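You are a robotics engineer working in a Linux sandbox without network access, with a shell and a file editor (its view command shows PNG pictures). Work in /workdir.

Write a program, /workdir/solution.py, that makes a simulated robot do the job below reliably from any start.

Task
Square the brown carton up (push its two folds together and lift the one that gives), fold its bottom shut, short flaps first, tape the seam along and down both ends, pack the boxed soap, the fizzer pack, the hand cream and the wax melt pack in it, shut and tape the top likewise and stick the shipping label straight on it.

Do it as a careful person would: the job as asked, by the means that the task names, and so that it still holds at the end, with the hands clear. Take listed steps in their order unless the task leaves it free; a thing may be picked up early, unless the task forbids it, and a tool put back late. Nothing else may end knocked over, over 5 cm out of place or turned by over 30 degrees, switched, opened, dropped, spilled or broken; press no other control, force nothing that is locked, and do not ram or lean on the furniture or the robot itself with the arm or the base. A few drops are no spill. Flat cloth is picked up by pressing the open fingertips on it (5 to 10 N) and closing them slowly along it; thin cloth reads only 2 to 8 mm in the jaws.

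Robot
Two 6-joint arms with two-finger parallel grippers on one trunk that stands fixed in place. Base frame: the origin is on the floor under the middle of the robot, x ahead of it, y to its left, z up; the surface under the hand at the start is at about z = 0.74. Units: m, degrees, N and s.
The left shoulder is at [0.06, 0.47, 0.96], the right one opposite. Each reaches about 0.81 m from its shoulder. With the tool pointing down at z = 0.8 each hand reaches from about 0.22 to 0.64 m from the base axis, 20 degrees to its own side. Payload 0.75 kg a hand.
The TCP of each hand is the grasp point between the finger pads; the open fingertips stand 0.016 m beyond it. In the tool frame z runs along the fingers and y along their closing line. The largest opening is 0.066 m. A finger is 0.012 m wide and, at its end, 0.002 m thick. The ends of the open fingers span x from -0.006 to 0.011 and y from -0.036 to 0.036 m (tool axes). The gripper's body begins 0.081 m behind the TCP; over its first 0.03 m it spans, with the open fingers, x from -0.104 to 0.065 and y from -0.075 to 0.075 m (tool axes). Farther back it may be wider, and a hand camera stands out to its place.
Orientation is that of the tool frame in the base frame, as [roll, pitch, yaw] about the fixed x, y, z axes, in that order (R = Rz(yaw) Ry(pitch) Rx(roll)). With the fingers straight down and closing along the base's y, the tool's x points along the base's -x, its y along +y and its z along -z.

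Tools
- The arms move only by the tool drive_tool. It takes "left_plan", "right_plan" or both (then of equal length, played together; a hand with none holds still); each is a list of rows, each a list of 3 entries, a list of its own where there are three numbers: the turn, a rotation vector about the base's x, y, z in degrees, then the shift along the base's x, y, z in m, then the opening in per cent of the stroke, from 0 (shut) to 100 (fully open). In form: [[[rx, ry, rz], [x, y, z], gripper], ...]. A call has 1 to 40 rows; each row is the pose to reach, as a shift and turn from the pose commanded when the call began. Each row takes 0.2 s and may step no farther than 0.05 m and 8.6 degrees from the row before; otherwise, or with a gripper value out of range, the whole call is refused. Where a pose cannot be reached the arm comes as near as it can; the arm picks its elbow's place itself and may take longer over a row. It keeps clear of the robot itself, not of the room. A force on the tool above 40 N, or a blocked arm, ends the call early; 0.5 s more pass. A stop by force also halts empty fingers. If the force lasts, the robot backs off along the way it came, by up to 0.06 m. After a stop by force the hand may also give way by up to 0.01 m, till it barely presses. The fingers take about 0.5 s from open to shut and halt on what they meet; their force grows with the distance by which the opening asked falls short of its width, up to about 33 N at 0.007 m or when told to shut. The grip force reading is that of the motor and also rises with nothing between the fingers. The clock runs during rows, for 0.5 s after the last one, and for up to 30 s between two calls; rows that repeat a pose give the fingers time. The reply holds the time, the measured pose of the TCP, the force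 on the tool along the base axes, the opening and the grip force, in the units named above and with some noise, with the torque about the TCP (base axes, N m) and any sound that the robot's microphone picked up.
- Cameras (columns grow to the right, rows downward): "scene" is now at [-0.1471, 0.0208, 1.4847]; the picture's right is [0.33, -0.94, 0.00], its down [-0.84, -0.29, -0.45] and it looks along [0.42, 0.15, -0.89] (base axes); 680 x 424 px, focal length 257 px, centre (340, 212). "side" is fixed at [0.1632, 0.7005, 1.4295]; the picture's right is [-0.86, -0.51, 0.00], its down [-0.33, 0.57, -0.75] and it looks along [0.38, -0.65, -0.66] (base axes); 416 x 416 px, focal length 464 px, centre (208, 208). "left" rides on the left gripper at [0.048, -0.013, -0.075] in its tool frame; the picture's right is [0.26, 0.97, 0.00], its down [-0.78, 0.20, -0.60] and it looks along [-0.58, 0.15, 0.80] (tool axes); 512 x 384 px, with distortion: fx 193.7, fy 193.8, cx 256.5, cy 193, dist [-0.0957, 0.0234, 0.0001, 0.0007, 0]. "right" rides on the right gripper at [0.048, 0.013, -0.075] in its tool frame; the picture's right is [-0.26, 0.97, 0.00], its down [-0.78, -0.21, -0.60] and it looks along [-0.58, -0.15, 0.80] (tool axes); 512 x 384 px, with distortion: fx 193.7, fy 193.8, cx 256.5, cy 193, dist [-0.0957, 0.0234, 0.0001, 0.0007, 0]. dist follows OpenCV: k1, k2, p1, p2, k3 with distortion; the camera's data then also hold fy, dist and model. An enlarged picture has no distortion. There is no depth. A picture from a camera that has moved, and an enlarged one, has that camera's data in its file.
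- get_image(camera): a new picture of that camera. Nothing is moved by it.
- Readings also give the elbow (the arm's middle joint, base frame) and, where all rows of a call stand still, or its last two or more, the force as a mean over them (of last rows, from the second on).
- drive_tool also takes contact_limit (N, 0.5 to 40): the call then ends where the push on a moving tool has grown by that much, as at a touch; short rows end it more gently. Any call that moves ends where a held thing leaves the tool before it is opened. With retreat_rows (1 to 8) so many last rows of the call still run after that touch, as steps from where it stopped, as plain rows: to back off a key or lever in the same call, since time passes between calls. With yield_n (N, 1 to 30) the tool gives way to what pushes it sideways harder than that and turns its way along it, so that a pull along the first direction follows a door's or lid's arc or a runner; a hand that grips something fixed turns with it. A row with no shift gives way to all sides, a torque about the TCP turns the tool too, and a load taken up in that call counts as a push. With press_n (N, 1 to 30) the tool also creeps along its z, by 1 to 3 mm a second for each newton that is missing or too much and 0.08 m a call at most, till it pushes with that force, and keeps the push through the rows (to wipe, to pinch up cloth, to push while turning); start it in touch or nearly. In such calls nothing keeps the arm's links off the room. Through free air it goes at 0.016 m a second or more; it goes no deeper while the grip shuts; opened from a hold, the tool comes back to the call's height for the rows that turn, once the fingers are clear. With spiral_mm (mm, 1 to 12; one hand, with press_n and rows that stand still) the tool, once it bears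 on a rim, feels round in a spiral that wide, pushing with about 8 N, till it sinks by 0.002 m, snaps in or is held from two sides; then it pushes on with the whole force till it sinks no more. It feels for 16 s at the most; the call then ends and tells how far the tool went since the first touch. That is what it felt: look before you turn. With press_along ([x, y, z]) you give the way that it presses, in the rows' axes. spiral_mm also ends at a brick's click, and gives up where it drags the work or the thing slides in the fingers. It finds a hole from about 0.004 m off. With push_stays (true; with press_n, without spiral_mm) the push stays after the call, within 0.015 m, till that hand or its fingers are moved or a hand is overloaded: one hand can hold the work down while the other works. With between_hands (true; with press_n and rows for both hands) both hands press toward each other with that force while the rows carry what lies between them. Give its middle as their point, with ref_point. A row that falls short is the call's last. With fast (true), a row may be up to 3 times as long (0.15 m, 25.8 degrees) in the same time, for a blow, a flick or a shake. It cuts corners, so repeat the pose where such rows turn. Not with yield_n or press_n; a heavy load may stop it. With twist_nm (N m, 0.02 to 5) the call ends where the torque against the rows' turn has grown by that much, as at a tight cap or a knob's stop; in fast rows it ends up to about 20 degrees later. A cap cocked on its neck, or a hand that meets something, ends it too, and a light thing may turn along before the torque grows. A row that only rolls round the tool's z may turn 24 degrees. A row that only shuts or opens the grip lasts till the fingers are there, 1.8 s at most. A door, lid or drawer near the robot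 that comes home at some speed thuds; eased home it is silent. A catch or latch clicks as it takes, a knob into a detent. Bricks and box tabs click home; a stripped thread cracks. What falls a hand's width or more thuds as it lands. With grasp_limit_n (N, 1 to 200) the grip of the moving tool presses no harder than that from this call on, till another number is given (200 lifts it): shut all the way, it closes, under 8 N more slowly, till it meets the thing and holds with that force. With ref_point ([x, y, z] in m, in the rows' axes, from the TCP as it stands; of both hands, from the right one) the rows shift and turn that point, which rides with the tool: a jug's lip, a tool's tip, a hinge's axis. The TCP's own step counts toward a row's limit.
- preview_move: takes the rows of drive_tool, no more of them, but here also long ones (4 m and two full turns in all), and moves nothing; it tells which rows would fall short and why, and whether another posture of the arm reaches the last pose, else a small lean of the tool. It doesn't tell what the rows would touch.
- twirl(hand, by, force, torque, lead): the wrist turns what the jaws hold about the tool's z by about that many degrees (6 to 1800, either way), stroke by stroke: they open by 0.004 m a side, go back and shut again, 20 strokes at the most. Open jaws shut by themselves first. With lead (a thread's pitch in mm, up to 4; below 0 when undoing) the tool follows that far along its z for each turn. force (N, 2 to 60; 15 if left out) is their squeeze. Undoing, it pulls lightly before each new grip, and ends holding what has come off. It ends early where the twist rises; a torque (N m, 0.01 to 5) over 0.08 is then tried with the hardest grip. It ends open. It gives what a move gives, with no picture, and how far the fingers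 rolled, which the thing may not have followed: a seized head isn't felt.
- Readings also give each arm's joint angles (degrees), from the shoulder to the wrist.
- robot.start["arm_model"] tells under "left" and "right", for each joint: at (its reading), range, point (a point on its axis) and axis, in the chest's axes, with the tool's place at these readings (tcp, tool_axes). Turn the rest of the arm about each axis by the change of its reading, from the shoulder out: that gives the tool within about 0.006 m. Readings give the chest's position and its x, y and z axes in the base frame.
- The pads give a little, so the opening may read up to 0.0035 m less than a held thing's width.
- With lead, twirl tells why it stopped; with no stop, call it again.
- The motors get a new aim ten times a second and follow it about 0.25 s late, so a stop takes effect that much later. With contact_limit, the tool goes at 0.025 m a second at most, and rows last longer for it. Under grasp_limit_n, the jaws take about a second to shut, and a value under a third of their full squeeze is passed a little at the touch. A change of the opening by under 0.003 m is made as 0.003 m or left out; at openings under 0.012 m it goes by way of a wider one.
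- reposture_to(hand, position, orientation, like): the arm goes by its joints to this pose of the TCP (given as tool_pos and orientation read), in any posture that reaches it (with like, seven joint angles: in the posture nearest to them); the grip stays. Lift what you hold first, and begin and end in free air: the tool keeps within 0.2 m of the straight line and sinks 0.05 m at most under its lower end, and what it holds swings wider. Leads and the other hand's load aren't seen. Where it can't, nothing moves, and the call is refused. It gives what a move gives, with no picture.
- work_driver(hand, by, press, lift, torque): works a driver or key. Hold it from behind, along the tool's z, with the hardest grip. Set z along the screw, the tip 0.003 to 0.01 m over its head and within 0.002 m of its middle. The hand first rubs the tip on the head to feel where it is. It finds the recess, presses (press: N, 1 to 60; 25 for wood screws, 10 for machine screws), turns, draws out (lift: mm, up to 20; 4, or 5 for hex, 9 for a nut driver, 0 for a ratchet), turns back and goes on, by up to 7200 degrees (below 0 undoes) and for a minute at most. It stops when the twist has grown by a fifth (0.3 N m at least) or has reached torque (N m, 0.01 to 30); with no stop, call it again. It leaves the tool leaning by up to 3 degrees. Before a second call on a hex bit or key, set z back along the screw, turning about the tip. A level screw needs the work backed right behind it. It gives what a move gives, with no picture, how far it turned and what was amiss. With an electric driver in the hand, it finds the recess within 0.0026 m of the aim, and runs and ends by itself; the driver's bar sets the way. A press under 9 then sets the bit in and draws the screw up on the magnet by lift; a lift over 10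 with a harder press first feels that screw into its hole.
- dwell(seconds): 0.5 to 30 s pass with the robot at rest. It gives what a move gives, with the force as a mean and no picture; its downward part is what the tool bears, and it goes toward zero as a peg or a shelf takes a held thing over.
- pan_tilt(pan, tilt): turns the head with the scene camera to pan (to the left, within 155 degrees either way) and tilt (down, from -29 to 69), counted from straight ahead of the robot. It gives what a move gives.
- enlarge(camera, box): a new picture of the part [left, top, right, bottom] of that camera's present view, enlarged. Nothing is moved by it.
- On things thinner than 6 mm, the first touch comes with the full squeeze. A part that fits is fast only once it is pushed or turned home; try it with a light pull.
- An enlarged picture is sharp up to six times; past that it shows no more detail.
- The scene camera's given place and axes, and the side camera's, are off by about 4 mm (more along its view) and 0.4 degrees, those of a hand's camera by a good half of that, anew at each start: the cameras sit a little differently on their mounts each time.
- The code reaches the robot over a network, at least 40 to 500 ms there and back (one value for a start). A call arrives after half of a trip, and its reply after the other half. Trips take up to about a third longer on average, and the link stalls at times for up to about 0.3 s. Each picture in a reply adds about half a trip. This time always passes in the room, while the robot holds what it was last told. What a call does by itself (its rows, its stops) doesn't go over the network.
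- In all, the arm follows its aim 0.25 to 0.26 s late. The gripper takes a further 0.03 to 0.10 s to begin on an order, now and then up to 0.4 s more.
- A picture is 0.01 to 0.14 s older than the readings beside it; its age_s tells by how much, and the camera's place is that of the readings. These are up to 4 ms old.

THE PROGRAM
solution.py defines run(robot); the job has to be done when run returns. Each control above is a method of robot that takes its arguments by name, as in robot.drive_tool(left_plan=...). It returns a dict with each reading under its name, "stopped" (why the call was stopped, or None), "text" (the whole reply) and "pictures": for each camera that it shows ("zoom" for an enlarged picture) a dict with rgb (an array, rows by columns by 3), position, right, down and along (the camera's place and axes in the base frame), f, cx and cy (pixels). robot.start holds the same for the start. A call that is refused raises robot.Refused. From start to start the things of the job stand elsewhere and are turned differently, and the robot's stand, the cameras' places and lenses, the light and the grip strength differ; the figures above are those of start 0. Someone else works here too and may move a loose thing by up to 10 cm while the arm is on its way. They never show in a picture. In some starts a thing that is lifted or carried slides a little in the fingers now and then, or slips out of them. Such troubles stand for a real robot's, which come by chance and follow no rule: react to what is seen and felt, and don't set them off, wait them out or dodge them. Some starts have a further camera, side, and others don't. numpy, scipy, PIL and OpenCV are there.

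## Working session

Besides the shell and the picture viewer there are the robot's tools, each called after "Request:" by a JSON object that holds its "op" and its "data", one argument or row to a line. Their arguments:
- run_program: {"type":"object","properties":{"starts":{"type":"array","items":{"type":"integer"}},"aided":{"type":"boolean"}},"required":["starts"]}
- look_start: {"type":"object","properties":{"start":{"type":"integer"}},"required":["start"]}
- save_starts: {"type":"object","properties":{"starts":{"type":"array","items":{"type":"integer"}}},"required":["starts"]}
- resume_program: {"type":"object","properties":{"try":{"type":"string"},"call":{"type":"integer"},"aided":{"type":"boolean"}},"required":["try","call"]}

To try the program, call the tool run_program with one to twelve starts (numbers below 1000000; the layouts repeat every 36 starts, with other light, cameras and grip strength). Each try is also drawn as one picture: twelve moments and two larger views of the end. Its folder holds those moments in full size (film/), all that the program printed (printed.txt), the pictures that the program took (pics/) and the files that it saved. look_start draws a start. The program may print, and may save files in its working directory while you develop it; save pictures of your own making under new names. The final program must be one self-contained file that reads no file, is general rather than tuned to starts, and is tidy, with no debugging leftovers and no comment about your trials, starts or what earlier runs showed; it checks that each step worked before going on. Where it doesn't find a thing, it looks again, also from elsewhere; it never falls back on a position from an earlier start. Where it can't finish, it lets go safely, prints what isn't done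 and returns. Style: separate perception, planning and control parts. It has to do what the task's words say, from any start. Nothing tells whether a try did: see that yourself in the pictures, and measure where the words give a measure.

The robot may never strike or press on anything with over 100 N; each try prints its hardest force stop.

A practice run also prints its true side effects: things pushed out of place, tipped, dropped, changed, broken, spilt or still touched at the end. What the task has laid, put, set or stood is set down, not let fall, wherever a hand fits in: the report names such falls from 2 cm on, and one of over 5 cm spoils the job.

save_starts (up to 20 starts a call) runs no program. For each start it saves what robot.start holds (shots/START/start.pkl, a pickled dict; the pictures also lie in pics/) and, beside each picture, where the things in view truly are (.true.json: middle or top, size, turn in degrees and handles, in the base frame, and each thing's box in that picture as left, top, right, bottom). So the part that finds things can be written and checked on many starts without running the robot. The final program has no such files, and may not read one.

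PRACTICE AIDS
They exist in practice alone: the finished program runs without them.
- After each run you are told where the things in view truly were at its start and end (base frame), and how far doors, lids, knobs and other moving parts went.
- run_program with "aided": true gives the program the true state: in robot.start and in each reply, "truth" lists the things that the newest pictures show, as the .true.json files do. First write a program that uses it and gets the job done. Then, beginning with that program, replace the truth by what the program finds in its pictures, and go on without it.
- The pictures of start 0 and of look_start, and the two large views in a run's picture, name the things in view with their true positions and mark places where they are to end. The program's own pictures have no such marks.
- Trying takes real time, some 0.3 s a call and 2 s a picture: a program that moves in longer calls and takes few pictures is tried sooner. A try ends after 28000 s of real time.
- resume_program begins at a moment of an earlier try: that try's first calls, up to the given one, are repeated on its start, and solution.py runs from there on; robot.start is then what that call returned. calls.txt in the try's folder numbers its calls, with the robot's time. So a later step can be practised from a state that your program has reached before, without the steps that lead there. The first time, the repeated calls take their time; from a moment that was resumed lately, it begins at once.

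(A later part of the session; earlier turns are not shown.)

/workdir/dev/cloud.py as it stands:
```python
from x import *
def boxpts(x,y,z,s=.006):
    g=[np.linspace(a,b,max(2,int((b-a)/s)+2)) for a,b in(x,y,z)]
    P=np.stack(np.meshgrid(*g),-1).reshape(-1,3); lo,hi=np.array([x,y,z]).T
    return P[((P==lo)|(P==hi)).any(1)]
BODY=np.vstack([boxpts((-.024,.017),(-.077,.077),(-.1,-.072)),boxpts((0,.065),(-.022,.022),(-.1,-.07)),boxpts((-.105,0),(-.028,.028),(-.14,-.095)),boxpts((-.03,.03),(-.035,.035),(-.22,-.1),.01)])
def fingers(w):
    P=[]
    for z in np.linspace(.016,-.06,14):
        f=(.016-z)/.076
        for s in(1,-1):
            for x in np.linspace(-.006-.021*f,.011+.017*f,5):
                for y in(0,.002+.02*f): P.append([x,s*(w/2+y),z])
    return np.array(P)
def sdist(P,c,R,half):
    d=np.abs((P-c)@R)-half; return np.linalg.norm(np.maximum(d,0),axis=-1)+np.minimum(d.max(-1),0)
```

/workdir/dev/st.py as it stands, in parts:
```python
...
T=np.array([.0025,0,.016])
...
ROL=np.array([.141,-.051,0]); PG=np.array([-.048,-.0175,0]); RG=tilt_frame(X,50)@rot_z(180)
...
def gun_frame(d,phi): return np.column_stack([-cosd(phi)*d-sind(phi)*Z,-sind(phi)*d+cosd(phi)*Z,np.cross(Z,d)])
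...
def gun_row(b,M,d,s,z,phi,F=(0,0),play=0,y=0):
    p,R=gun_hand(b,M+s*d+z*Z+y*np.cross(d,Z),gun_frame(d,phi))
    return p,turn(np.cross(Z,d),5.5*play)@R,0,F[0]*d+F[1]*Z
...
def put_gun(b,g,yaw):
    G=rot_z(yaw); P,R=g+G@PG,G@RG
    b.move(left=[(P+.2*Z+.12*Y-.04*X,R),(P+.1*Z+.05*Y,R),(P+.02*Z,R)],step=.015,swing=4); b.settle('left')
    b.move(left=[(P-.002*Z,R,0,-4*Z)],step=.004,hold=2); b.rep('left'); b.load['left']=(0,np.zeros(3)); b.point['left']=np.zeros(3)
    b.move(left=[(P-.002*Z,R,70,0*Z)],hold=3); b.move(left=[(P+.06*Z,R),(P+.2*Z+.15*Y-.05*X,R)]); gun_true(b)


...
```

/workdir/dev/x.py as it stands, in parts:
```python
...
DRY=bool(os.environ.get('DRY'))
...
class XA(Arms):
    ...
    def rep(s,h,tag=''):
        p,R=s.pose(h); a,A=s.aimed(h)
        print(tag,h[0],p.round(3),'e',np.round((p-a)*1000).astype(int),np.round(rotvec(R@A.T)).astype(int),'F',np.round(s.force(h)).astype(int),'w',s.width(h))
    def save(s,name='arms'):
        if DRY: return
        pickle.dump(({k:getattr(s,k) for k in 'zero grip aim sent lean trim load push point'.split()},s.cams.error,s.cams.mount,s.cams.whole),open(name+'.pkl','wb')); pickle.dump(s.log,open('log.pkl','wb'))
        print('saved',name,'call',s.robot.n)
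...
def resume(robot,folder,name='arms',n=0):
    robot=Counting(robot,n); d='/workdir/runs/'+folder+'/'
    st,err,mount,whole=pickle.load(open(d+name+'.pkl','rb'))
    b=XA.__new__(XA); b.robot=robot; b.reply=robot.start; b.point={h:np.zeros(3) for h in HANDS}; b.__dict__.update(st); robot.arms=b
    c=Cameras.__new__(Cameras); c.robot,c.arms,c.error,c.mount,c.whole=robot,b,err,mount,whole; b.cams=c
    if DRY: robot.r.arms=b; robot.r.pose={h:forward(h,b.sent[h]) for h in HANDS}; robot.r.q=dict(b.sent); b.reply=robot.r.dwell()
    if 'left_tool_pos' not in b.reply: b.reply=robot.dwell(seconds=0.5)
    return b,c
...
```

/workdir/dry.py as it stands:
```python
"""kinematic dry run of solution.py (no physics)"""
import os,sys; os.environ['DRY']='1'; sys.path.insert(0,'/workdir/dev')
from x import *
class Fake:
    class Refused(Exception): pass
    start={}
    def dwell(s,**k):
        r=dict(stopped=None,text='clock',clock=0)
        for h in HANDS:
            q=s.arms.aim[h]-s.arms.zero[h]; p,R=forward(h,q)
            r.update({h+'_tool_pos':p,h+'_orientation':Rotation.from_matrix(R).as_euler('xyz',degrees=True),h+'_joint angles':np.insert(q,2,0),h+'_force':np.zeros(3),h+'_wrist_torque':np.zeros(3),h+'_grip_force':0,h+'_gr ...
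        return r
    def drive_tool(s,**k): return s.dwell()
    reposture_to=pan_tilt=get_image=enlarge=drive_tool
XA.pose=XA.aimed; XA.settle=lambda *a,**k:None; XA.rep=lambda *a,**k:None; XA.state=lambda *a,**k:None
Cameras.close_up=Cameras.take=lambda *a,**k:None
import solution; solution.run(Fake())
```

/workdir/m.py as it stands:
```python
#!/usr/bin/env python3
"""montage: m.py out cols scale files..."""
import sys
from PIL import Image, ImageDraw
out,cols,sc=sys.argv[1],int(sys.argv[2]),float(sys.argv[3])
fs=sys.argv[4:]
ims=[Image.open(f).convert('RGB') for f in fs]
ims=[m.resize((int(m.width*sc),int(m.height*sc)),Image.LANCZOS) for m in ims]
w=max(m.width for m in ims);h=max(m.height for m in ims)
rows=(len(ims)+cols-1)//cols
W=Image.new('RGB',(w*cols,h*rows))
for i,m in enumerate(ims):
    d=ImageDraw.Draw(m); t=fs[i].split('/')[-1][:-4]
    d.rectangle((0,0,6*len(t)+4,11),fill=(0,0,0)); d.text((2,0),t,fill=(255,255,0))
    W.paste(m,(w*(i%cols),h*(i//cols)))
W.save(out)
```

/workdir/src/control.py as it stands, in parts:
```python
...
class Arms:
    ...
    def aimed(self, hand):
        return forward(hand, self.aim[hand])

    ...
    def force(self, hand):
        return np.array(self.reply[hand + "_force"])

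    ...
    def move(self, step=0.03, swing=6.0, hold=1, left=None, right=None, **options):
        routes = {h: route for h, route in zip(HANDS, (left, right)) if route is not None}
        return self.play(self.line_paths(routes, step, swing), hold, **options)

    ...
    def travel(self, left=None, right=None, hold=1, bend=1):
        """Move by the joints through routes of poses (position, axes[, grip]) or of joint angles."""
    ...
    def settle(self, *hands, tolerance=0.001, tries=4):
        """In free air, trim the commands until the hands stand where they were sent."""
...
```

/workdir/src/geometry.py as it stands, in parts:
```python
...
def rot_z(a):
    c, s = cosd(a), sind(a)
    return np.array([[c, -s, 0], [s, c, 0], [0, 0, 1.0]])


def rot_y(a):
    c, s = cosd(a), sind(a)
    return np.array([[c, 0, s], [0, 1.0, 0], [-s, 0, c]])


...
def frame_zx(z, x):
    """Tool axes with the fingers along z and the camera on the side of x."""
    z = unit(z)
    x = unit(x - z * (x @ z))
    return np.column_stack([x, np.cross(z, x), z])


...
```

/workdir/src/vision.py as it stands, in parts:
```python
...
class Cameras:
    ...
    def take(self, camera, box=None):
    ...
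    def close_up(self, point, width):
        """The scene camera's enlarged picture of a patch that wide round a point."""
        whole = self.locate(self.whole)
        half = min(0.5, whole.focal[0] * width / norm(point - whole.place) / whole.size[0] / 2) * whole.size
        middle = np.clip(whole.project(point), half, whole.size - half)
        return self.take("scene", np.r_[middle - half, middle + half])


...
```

View /tmp/a.png

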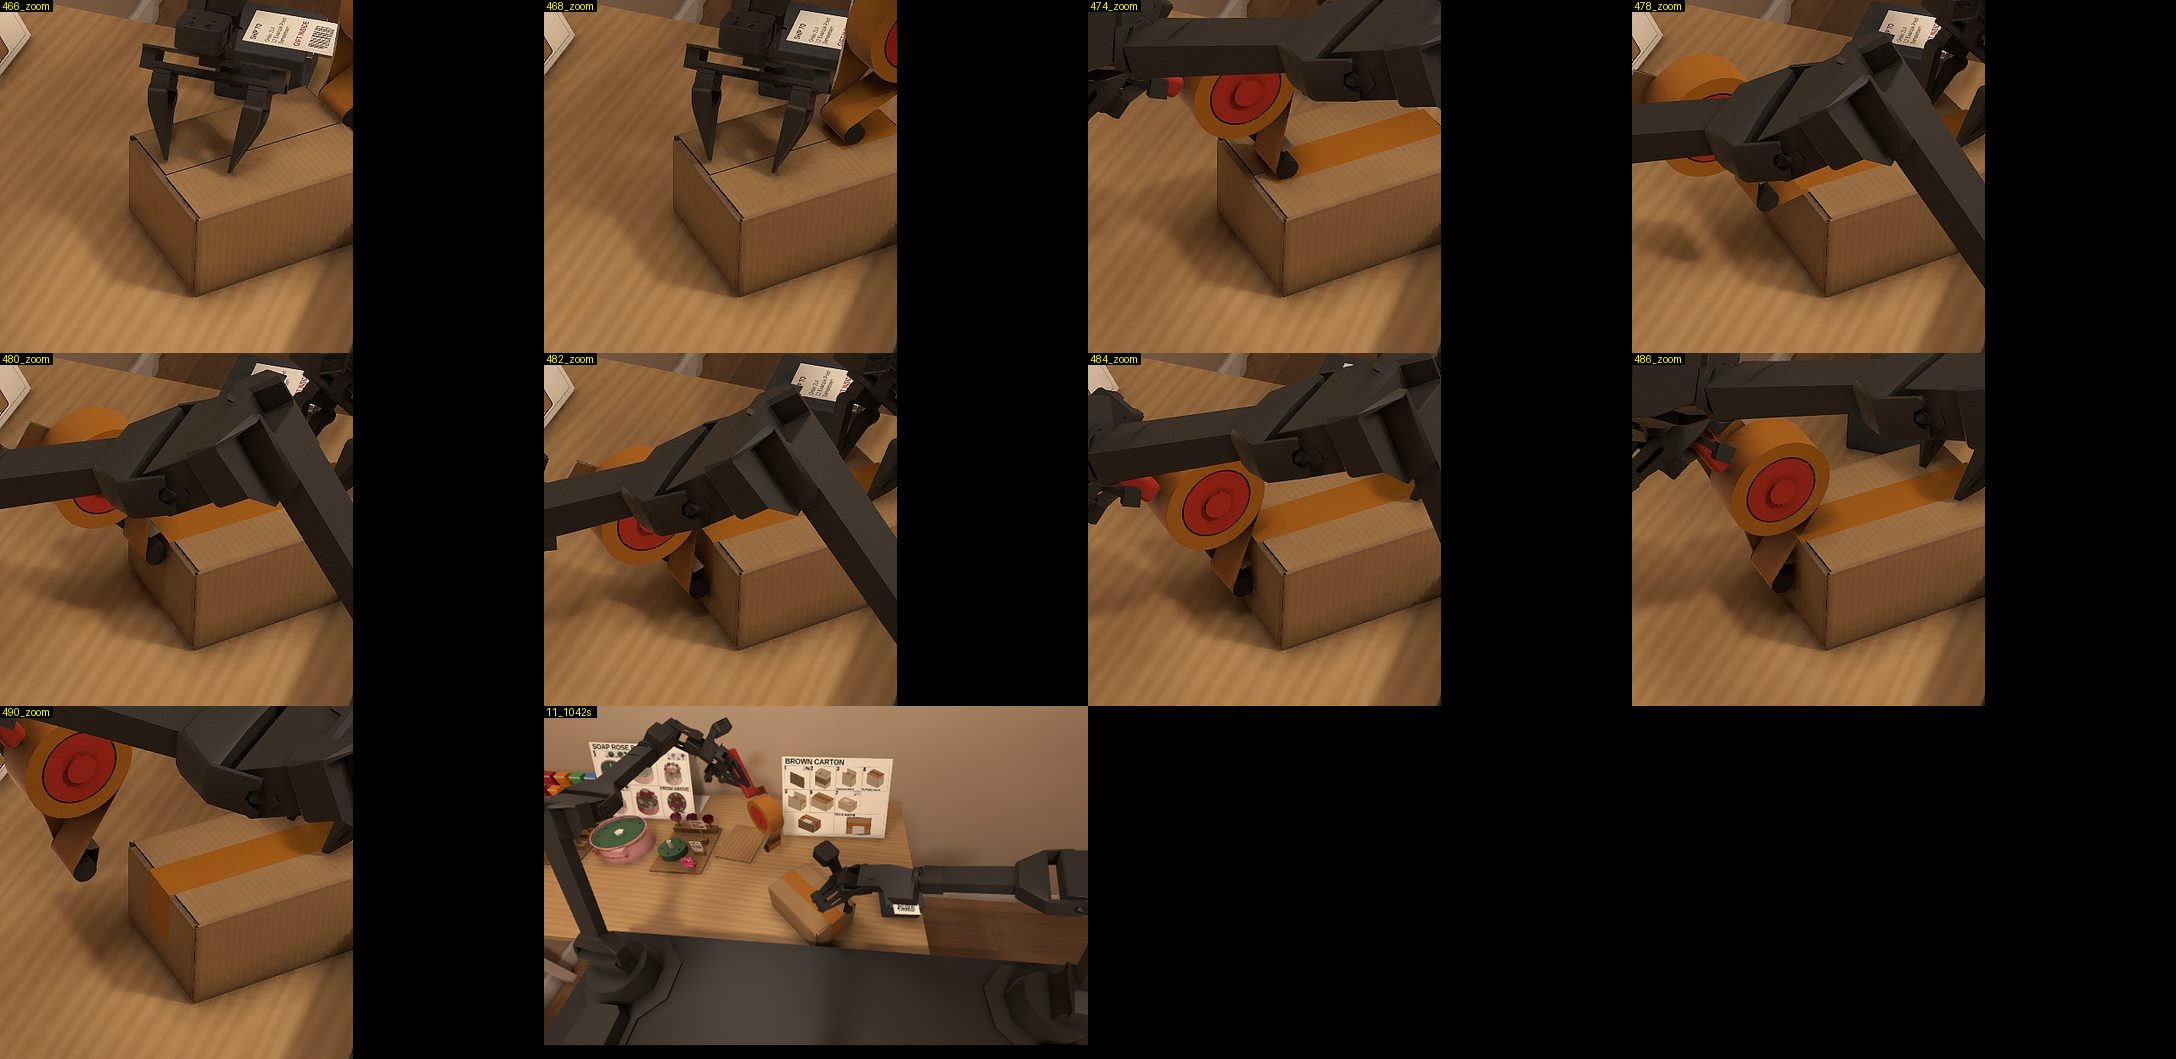

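```bash
cd /workdir && for r in 053 054 055 056; do echo "# $r"; grep -A1 heard runs/${r}_start2/printed.txt | cut -c1-110; done; python3 - <<'E'
from PIL import Image
im=Image.open('/workdir/runs/062_start2/film/11_1042s.png'); print(im.size)
im.crop((260,170,440,320)).resize((900,750),Image.BICUBIC).save('/tmp/a.png')
E
```

```text
# 053
  TEXT ['heard: rip, rip']
up roller [-109.7    5.2    5.3] gap 0.038
--
  TEXT ['heard: rip']
edge roller [-118.7  -10.8   -9.4] gap 0.029
--
  TEXT ['heard: rip']
top roller [-97.2 -18.2 -10. ] gap 0.01
# 054
  TEXT ['heard: rip, rip']
top roller [-52.3   2.1  11.2] gap 0.021
--
  TEXT ['heard: rip, rip, rip']
mid roller [ 9.7  2.9 12.6] gap 0.088
--
  TEXT ['heard: rip, snap, rip, snap']
down roller [118.1   0.6 -54.1] gap 0.163
# 055
  TEXT ['heard: rip']
corner roller [-73.  13.  13.] gap 0.036 true -71 14 11 phi 94 [0.273, 0.112, 0.866] 71.0
  TEXT ['heard: rip, rip']
top roller [-62.   2.  13.] gap 0.022 true -59 2 11 phi 91 [0.273, 0.111, 0.866] 67.0
  TEXT ['heard: rip, rip, rip']
far roller [86. -3.  4.] gap 0.156 true 71 -0 10 phi 35 [0.273, 0.112, 0.866] 79.0
--
  TEXT ['heard: rip']
28 roller [107.  -4.   1.] gap 0.143 true 92 -2 10 phi 23 [0.27, 0.115, 0.866] 87.0
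--
  TEXT ['heard: rip']
down roller [119.  -2. -64.] gap 0.176 true 126 4 -87 phi 34 [0.27, 0.116, 0.866] 85.0
# 056
  TEXT ['heard: rip']
down roller [79.  9. -7.] gap 0.159 true 61 11 11 phi 14 [0.27, 0.116, 0.866] 85.0
  TEXT ['heard: rip']
45 roller [76. 11. -8.] gap 0.152 true 53 9 10 phi 25 [0.27, 0.116, 0.866] 78.0
(640, 400)
```

View /tmp/a.png

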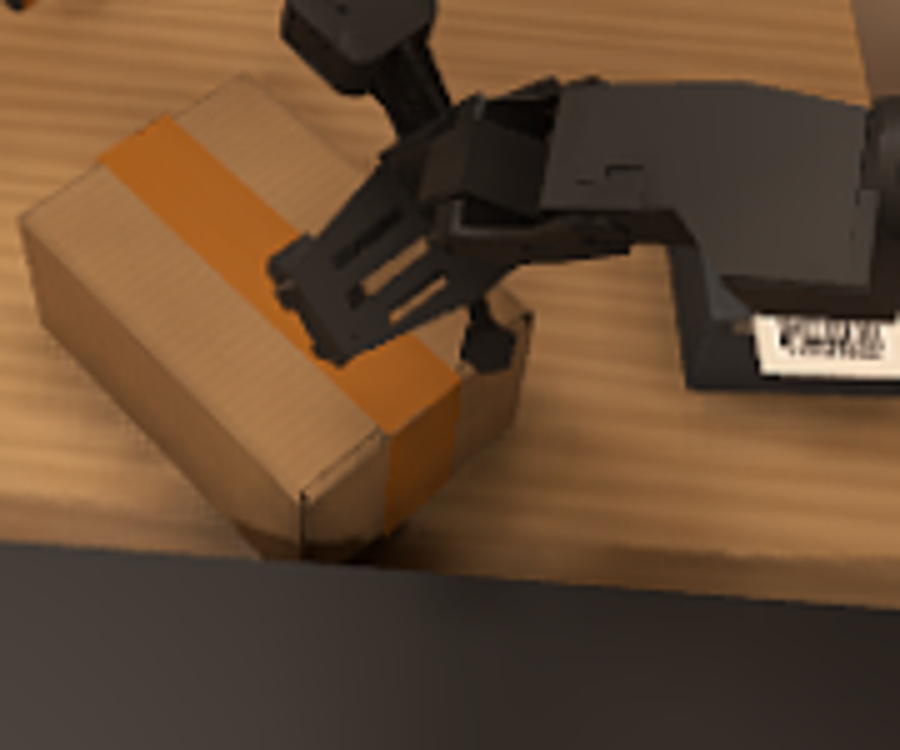

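```bash
cd /workdir && cat > solution.py <<'E'
import sys; sys.path.insert(0,'/workdir/dev')
from st import *
def run(robot):
    b,c=resume(robot,'062_start2','far',408); robot=b.robot; b.Rg=RG@rot_y(7.9)
    M=np.array([.3405,.063,.85]); d=rot_z(46.6)@X; MT=np.array([.334,.064,.8455]); w=np.cross(d,Z)
    L=lambda *a,**k:gun_row(b,M,d,*a,**k)
    def step(rows,tag):
        ok=b.move(left=rows,step=.003,swing=2,hold=1)
        b.robot.enlarge(camera='side',box=[160,185,240,265]); t=b.T('red tape gun')
        if t and not DRY:
            C=np.array(t['centre']); u=C-np.array(t['handles'][0]); ph=np.degrees(np.arctan2(-u[2],-u@d))+10.4; q=C+gun_frame(d,ph)@ROL-MT; print(tag,f"{q@d*1000:.0f} {q@w*1000:.0f} {q[2]*1000:.0f} phi {ph:.0f}",np.round([b.force('left')@d,b.force('left')[2]]))
    step([L(.1,.012,27,(2,-8),-1)],'a')
    step([L(.12,.012,27,(1,-5),-1)],'b'); step([L(.14,.008,28,(0,-1),0)],'over')
    step([L(.14,-.008,30,(0,0),0)],'c'); step([L(.1255,-.008,33,(-7,-1),1)],'edge')
    for z in np.linspace(0,1,9)[1:]: step([L(.1255,-.008-.047*z,33,(-7-z,-1-z),1)],'down')
    for p in (40,46,50,54,58): step([L(.1255,-.055,p,(-7,-1),1)],p)
E
python3 dry.py
```

```text
(no output)
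```

Request:
{"op": "resume_program", "data": {
  "try": "062_start2",
  "call": 408,
  "aided": true
}}

```text
start 2: the program ran to its end; ended at 1038 s after 36 calls; force stops 0; side effects: order carton back top is still touched; order carton front top is still touched; tape gun is still touched; picture: runs/063_start2/film.png
truly, at the start (base frame, m): brown carton middle [0.343, 0.183, 0.742], turned -87.0 degrees; boxed soap middle [0.705, 0.406, 0.763], turned 171.0 degrees; brown carton inside top [0.298, 0.18, 0.818], turned -87.0 degrees; fizzer pack middle [0.603, 0.423, 0.767], turned 171.0 degrees; hand cream middle [0.69, 0.325, 0.764], turned 171.0 degrees; wax melt pack middle [0.587, 0.344, 0.761], turned 171.0 degrees; shipping label middle [0.366, -0.224, 0.815], turned -88.0 degrees; pink rosette middle [0.488, 0.524, 0.786], turned -90.0 degrees; brown carton back bottom flap middle [0.262, 0.028, 0.751], turned to 0.0 degrees (shut 90.0, open 0.0); brown carton back wall middle [0.351, 0.033, 0.751], turned to 178.0 degrees (shut 90.0, open 0.0); hat box price card middle [0.562, 0.52, 0.783], turned -90.0 degrees; brown carton back top flap middle [0.44, 0.038, 0.751], turned to 0.0 degrees (shut 90.0, open 0.0); brown carton front bottom flap middle [0.254, 0.178, 0.742], turned to 0.0 degrees (shut 90.0, open 0.0); brown carton left bottom flap middle [0.256, 0.213, 0.748], turned to 0.0 degrees (shut 90.0, open 0.0); greeting card pick middle [0.628, 0.522, 0.805], turned -90.0 degrees; brown carton left wall middle [0.341, 0.218, 0.748], turned to 2.0 degrees (shut 90.0, open 0.0)
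truly, at the end (base frame, m): brown carton middle [0.389, 0.01, 0.792], turned -133.0 degrees; fizzer pack middle [0.27, 0.057, 0.766], turned 49.0 degrees; shipping label middle [0.366, -0.224, 0.815], turned -88.0 degrees; brown carton right top flap middle [0.283, 0.009, 0.839], turned to 90.0 degrees (shut 90.0, open 0.0); brown carton front top flap middle [0.361, 0.036, 0.843], turned to 90.3 degrees (shut 90.0, open 0.0); brown carton right wall middle [0.257, -0.018, 0.792], turned to 90.5 degrees (shut 90.0, open 0.0); brown carton back top flap middle [0.306, 0.09, 0.843], turned to 90.3 degrees (shut 90.0, open 0.0); red tape gun middle [0.448, 0.178, 0.937], turned -134.0 degrees; brown carton right bottom flap middle [0.283, 0.009, 0.745], turned to 89.7 degrees (shut 90.0, open 0.0); brown carton back wall middle [0.278, 0.116, 0.792], turned to 89.5 degrees (shut 90.0, open 0.0); brown carton left top flap middle [0.384, 0.117, 0.839], turned to 90.0 degrees (shut 90.0, open 0.0); brown carton left wall middle [0.411, 0.145, 0.792], turned to 90.5 degrees (shut 90.0, open 0.0); label feeder middle [0.392, -0.222, 0.777], turned -88.0 degrees; order board middle [0.648, 0.375, 0.744], turned 171.0 degrees; pink rosette middle [0.488, 0.524, 0.786], turned -90.0 degrees; hat box price card middle [0.562, 0.52, 0.783], turned -90.0 degrees
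truly, parts that move: brown carton back bottom flap turns from 90 (shut) to 0 (open) degrees: 0 at the start, 0 to 0 on the way, 0 at the end; brown carton back wall turns from 90 (shut) to 0 (open) degrees: 178 at the start, 89.4 to 178 on the way, 89.5 at the end; brown carton back top flap turns from 90 (shut) to 0 (open) degrees: 0 at the start, 0 to 90.3 on the way, 90.3 at the end; brown carton front bottom flap turns from 90 (shut) to 0 (open) degrees: 0 at the start, 0 to 0 on the way, 0 at the end; brown carton left bottom flap turns from 90 (shut) to 0 (open) degrees: 0 at the start, 0 to 89.7 on the way, 89.7 at the end; brown carton left wall turns from 90 (shut) to 0 (open) degrees: 2 at the start, 2 to 90.6 on the way, 90.5 at the end; brown carton left top flap turns from 90 (shut) to 0 (open) degrees: 87.5 at the start, 87.5 to 90 on the way, 90 at the end; brown carton front top flap turns from 90 (shut) to 0 (open) degrees: 46.2 at the start, 46.2 to 90.3 on the way, 90.3 at the end
  TEXT ['heard: rip']
a 101 3 11 phi 26 [-5.  6.]
b 149 2 -28 phi 38 [-5. -4.]
over 149 5 -10 phi 33 [-6. -4.]
c 150 5 -22 phi 34 [ 7. -5.]
  TEXT ['heard: rip']
edge 126 5 -19 phi 34 [13. -5.]
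down 124 5 -19 phi 34 [ 7. -1.]
  TEXT ['heard: rip']
down 124 5 -26 phi 34 [ 8. -2.]
down 125 5 -32 phi 34 [ 8. -2.]
down 127 5 -40 phi 35 [ 8. -1.]
  TEXT ['heard: rip']
down 127 5 -46 phi 35 [ 7. -2.]
down 125 5 -51 phi 34 [ 8. -1.]
  TEXT ['heard: snap, rip']
down 127 5 -60 phi 35 [ 9. -2.]
  TEXT ['heard: rip']
down 126 4 -68 phi 35 [ 7. -3.]
  TEXT ['heard: rip']
40 124 4 -64 phi 41 [10. -6.]
46 126 4 -62 phi 47 [10. -6.]
  TEXT ['heard: snap']
50 125 4 -61 phi 50 [10. -5.]
54 128 3 -60 phi 55 [10. -5.]
58 130 5 -55 phi 58 [11. -3.]
```

```bash
cd /workdir && python3 m.py /tmp/a.png 4 0.9 $(ls runs/063_start2/pics/*.png | tail -10 | head -8)
```

```text
(no output)
```

View /tmp/a.png

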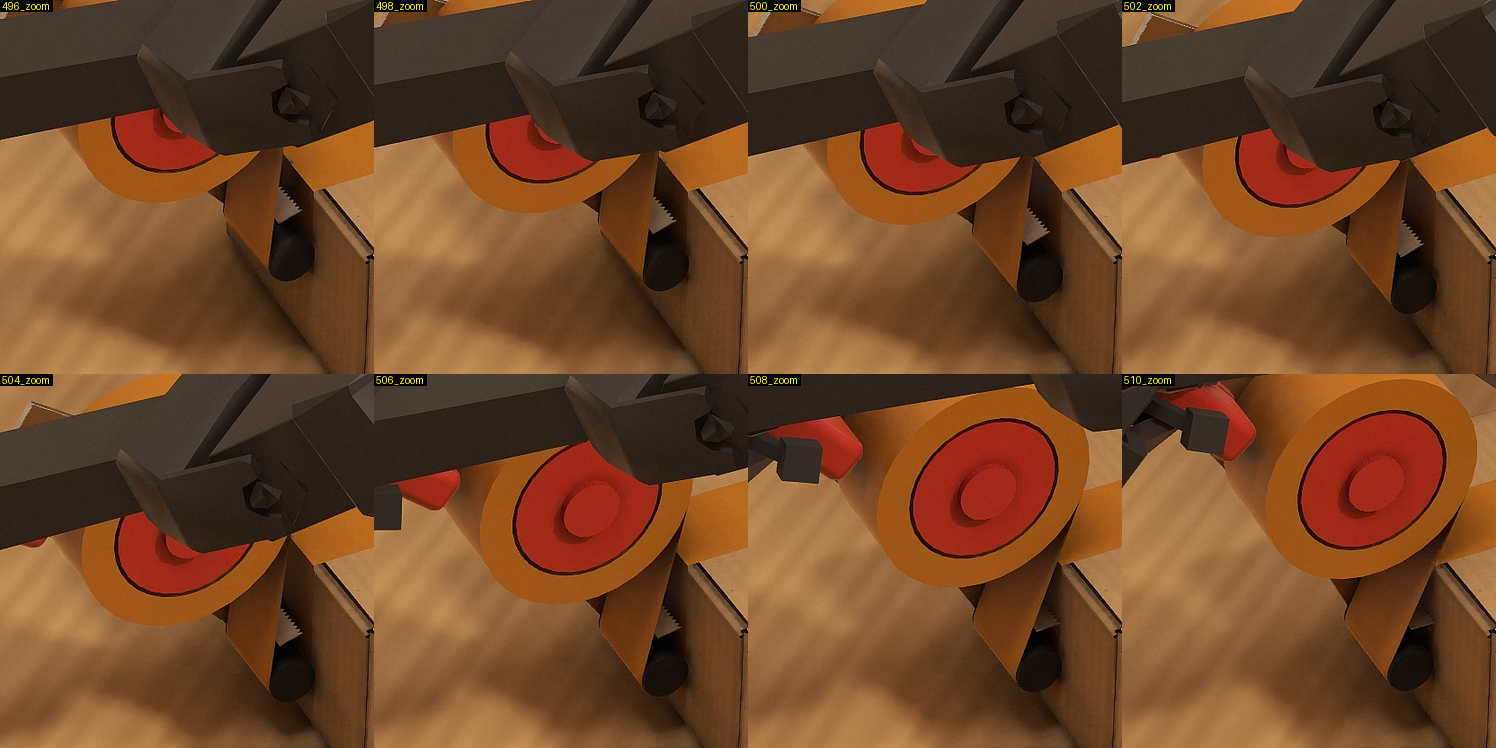

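```bash
cd /workdir && ls runs/026_start2/pics | head -20; ls runs/00[1-5]*/pics | head -60; ls pics | head
```

```text
000_left.json
000_left.png
000_right.json
000_right.png
000_scene.json
000_scene.png
000_side.json
000_side.png
004_scene.json
004_scene.png
005_zoom.json
005_zoom.png
006_zoom.json
006_zoom.png
007_zoom.json
007_zoom.png
008_zoom.json
008_zoom.png
009_zoom.json
009_zoom.png
runs/002_start0/pics:
000_left.json
000_left.png
000_right.json
000_right.png
000_scene.json
000_scene.png
000_side.json
000_side.png
003_scene.json
003_scene.png
004_zoom.json
004_zoom.png
005_zoom.json
005_zoom.png
006_zoom.json
006_zoom.png
007_zoom.json
007_zoom.png
008_zoom.json
008_zoom.png
009_zoom.json
009_zoom.png
010_zoom.json
010_zoom.png
011_zoom.json
011_zoom.png

runs/003_start0/pics:
000_left.json
000_left.png
000_right.json
000_right.png
000_scene.json
000_scene.png
000_side.json
000_side.png
003_right.json
003_right.png
004_zoom.json
004_zoom.png
008_right.json
008_right.png
009_zoom.json
009_zoom.png
012_right.json
012_right.png
014_zoom.json
014_zoom.png
017_right.json
017_right.png
018_zoom.json
018_zoom.png
022_right.json
022_right.png
023_zoom.json
023_zoom.png

runs/005_start0/pics:
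000_left.json
```

```bash
cd /workdir && python3 m.py /tmp/a.png 4 0.5 runs/002_start0/pics/00[4-9]_zoom.png runs/002_start0/pics/01[01]_zoom.png
```

```text
(no output)
```

View /tmp/a.png

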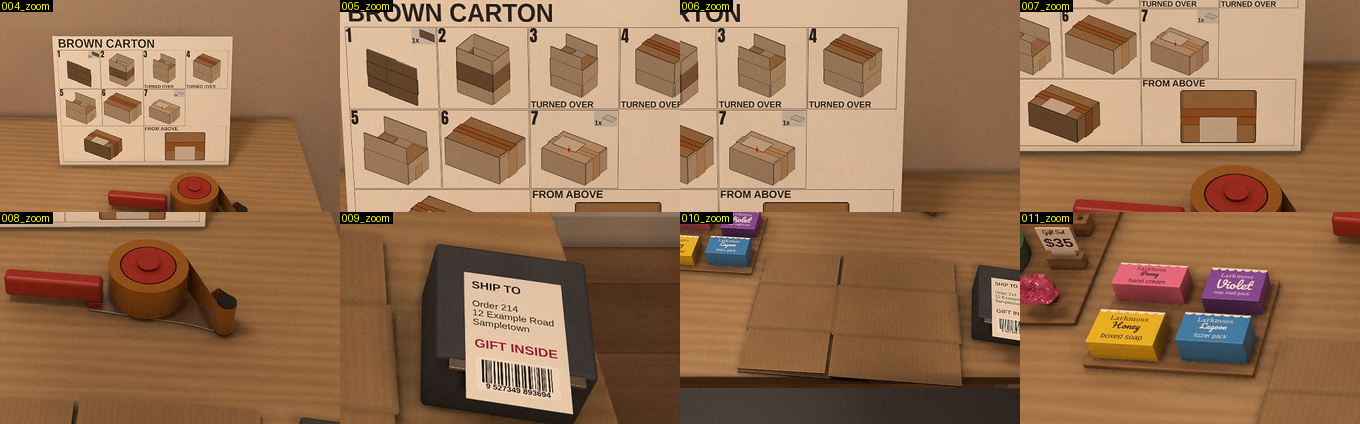

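```bash
cd /workdir && python3 - <<'E'
from PIL import Image
a=Image.open('runs/002_start0/pics/005_zoom.png').crop((0,60,680,400)).resize((1360,680),Image.BICUBIC)
b=Image.open('runs/002_start0/pics/007_zoom.png').crop((0,130,600,300)).resize((1360,385),Image.BICUBIC)
W=Image.new('RGB',(1360,1065)); W.paste(a,(0,0)); W.paste(b,(0,680)); W.save('/tmp/a.png')
E
```

```text
(no output)
```

View /tmp/a.png

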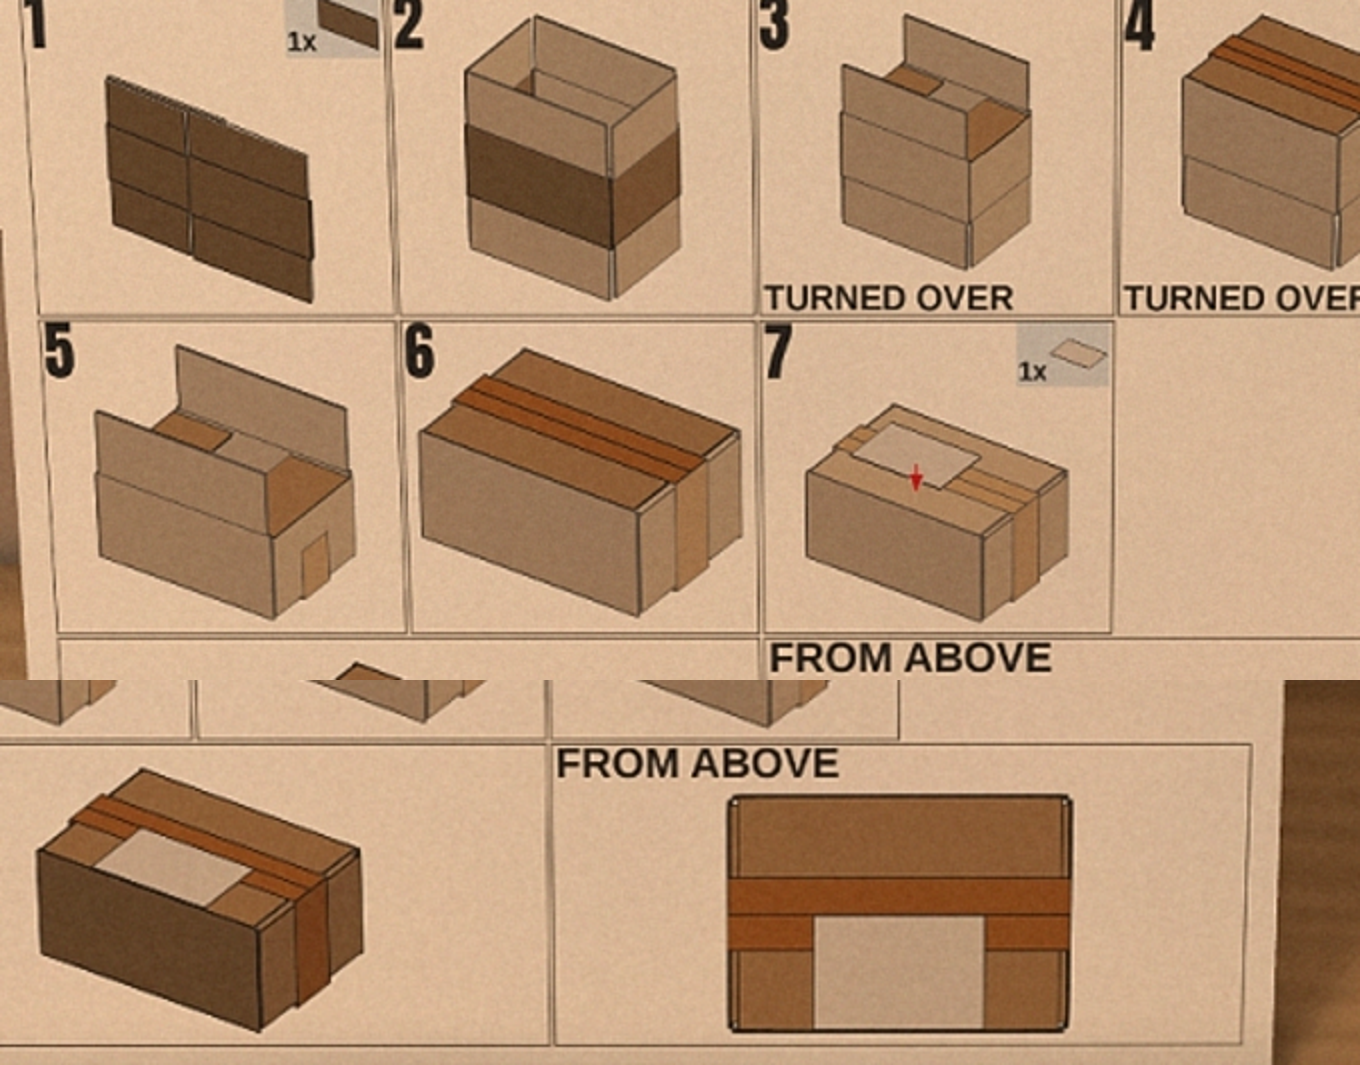

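```bash
cd /workdir
cat > solution.py <<'E'
import sys; sys.path.insert(0,'/workdir/dev')
from st import *
def run(robot):
    b,c=resume(robot,'062_start2','arms',422); robot=b.robot; b.Rg=RG@rot_y(7.9); E=np.array([.007,0,0])
    p,R=b.aimed('right'); b.move(right=[(p+.05*Z-.1*Y,R)]); b.travel(right=[PARK])
    put_gun(b,np.array([.601,-.013,.769]),-77); b.travel(left=[PARK]); b.save('put')
    C=np.array([.366,-.224,.815])+E; G=rot_z(2); h='right'
    c.close_up(C,.2)
    z=rot_z(72)@rot_y(7)@X; R=frame_zx(z,-X); P=C+G@np.array([-.047,-.03,0])
    b.travel(right=[(P-.05*z+.1*Z,R,40)]); print(b.aim[h].round()); b.move(right=[(P-.045*z,R)]); b.settle(h); c.take(h); c.close_up(C,.25)
    b.move(right=[(P,R)],step=.005); b.settle(h); c.take(h); c.close_up(C,.25); b.save('at')
    b.move(right=[(P,R,0)],hold=4); b.rep(h); c.close_up(C,.25)
    b.move(right=[(P+.02*Z-.005*X,R)],step=.003); b.rep(h); c.close_up(C,.25); print(b.T('shipping label'))
    b.move(right=[(P+.08*Z-.01*X,R)],step=.004); b.rep(h); c.close_up(C+.06*Z,.25); print(b.T('shipping label'))
    b.move(right=[(P+.16*Z,R)],step=.008); b.rep(h); c.close_up(C+.16*Z,.25); c.take(h); print(b.T('shipping label')); robot.enlarge(camera='side',box=[170,40,310,180]); b.save()
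E
python3 dry.py
```

```text
[ -6.  13. 154. 100.  81. -80.]
{'now': 90, 'centre': [0.32, 0.1, 0.742], 'yaw': -90, 'tilt': 0}
{'now': 90, 'centre': [0.32, 0.1, 0.742], 'yaw': -90, 'tilt': 0}
{'now': 90, 'centre': [0.32, 0.1, 0.742], 'yaw': -90, 'tilt': 0}
```

Request:
{"op": "resume_program", "data": {
  "try": "062_start2",
  "call": 422,
  "aided": true
}}

```text
start 2: the program ran to its end; ended at 1100 s after 31 calls; force stops 0; side effects: order label is still touched; picture: runs/064_start2/film.png
truly, at the start (base frame, m): brown carton middle [0.343, 0.183, 0.742], turned -87.0 degrees; boxed soap middle [0.705, 0.406, 0.763], turned 171.0 degrees; brown carton inside top [0.298, 0.18, 0.818], turned -87.0 degrees; fizzer pack middle [0.603, 0.423, 0.767], turned 171.0 degrees; hand cream middle [0.69, 0.325, 0.764], turned 171.0 degrees; wax melt pack middle [0.587, 0.344, 0.761], turned 171.0 degrees; shipping label middle [0.366, -0.224, 0.815], turned -88.0 degrees; pink rosette middle [0.488, 0.524, 0.786], turned -90.0 degrees; brown carton back bottom flap middle [0.262, 0.028, 0.751], turned to 0.0 degrees (shut 90.0, open 0.0); brown carton back wall middle [0.351, 0.033, 0.751], turned to 178.0 degrees (shut 90.0, open 0.0); hat box price card middle [0.562, 0.52, 0.783], turned -90.0 degrees; brown carton back top flap middle [0.44, 0.038, 0.751], turned to 0.0 degrees (shut 90.0, open 0.0); brown carton front bottom flap middle [0.254, 0.178, 0.742], turned to 0.0 degrees (shut 90.0, open 0.0); brown carton left bottom flap middle [0.256, 0.213, 0.748], turned to 0.0 degrees (shut 90.0, open 0.0); greeting card pick middle [0.628, 0.522, 0.805], turned -90.0 degrees; brown carton left wall middle [0.341, 0.218, 0.748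], turned to 2.0 degrees (shut 90.0, open 0.0)
truly, at the end (base frame, m): brown carton middle [0.389, 0.01, 0.792], turned -133.0 degrees; shipping label middle [0.362, -0.223, 0.963], turned -87.0 degrees; label feeder middle [0.392, -0.222, 0.777], turned -88.0 degrees; brown carton right top flap middle [0.284, 0.009, 0.839], turned to 90.0 degrees (shut 90.0, open 0.0); brown carton right wall middle [0.257, -0.018, 0.792], turned to 90.5 degrees (shut 90.0, open 0.0); brown carton front top flap middle [0.361, 0.036, 0.843], turned to 90.3 degrees (shut 90.0, open 0.0); pink rosette middle [0.488, 0.524, 0.786], turned -90.0 degrees; brown carton back top flap middle [0.306, 0.09, 0.843], turned to 90.3 degrees (shut 90.0, open 0.0); hat box price card middle [0.562, 0.52, 0.783], turned -90.0 degrees; greeting card pick middle [0.628, 0.522, 0.805], turned -90.0 degrees; brown carton left top flap middle [0.384, 0.117, 0.839], turned to 90.0 degrees (shut 90.0, open 0.0); green foam riser middle [0.568, 0.627, 0.777], turned -90.0 degrees; red tape gun middle [0.601, -0.027, 0.769], turned -77.0 degrees; brown carton back wall middle [0.278, 0.117, 0.792], turned to 89.5 degrees (shut 90.0, open 0.0); trimmings board middle [0.598, 0.585, 0.759], turned -90.0 degrees; brown carton left wall middle [0.411, 0.145, 0.792], turned to 90.5 degrees (shut 90.0, open 0.0)
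truly, parts that move: brown carton back bottom flap turns from 90 (shut) to 0 (open) degrees: 0 at the start, 0 to 0 on the way, 0 at the end; brown carton back wall turns from 90 (shut) to 0 (open) degrees: 178 at the start, 89.5 to 178 on the way, 89.5 at the end; brown carton back top flap turns from 90 (shut) to 0 (open) degrees: 0 at the start, 0 to 90.3 on the way, 90.3 at the end; brown carton front bottom flap turns from 90 (shut) to 0 (open) degrees: 0 at the start, 0 to 90 on the way, 90 at the end; brown carton left bottom flap turns from 90 (shut) to 0 (open) degrees: 0 at the start, 0 to 0 on the way, 0 at the end; brown carton left wall turns from 90 (shut) to 0 (open) degrees: 2 at the start, 2 to 90.5 on the way, 90.5 at the end; brown carton right top flap turns from 90 (shut) to 0 (open) degrees: 90 at the start, 90 to 90 on the way, 90 at the end; brown carton front top flap turns from 90 (shut) to 0 (open) degrees: 90.3 at the start, 90.3 to 90.3 on the way, 90.3 at the end
 l [0.579 0.032 0.774] e [6 2 7] [ 0 -1  0] F [-8  5 10] w 0.0217
{'centre': [0.601, -0.027, 0.769], 'size': [0.307, 0.125, 0.058], 'yaw': -77.0, 'tilt': 0, 'foot_top_z': [0.74, 0.798], 'handles': [[0.563, 0.06, 0.769]]}
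saved put call 434
[ -6.  13. 154. 100.  81. -80.]
saved at call 443
 r [ 0.327 -0.255  0.817] e [0 0 2] [ 1 -1  0] F [-2 -1  7] w 0.0002
 r [ 0.322 -0.255  0.835] e [0 0 0] [0 0 0] F [ 1  0 -4] w 0.0002
{'name': 'shipping label', 'centre': [0.36, -0.224, 0.826], 'size': [0.076, 0.114, 0.0], 'yaw': -87.0, 'tilt': 12, 'foot_top_z': [0.815, 0.837]}
 r [ 0.316 -0.255  0.896] e [-1  1  1] [0 0 0] F [ 1  0 -4] w 0.0002
{'name': 'shipping label', 'centre': [0.353, -0.224, 0.882], 'size': [0.076, 0.114, 0.0], 'yaw': -87.0, 'tilt': 17, 'foot_top_z': [0.866, 0.897]}
 r [ 0.325 -0.254  0.977] e [-2  1  2] [ 0 -1  1] F [ 0  1 -3] w 0.0002
{'name': 'shipping label', 'centre': [0.362, -0.223, 0.963], 'size': [0.076, 0.114, 0.0], 'yaw': -87.0, 'tilt': 17, 'foot_top_z': [0.948, 0.978]}
saved arms call 453
```

```bash
cd /workdir && python3 m.py /tmp/a.png 4 0.75 $(ls runs/064_start2/pics/*.png | tail -11)
```

```text
(no output)
```

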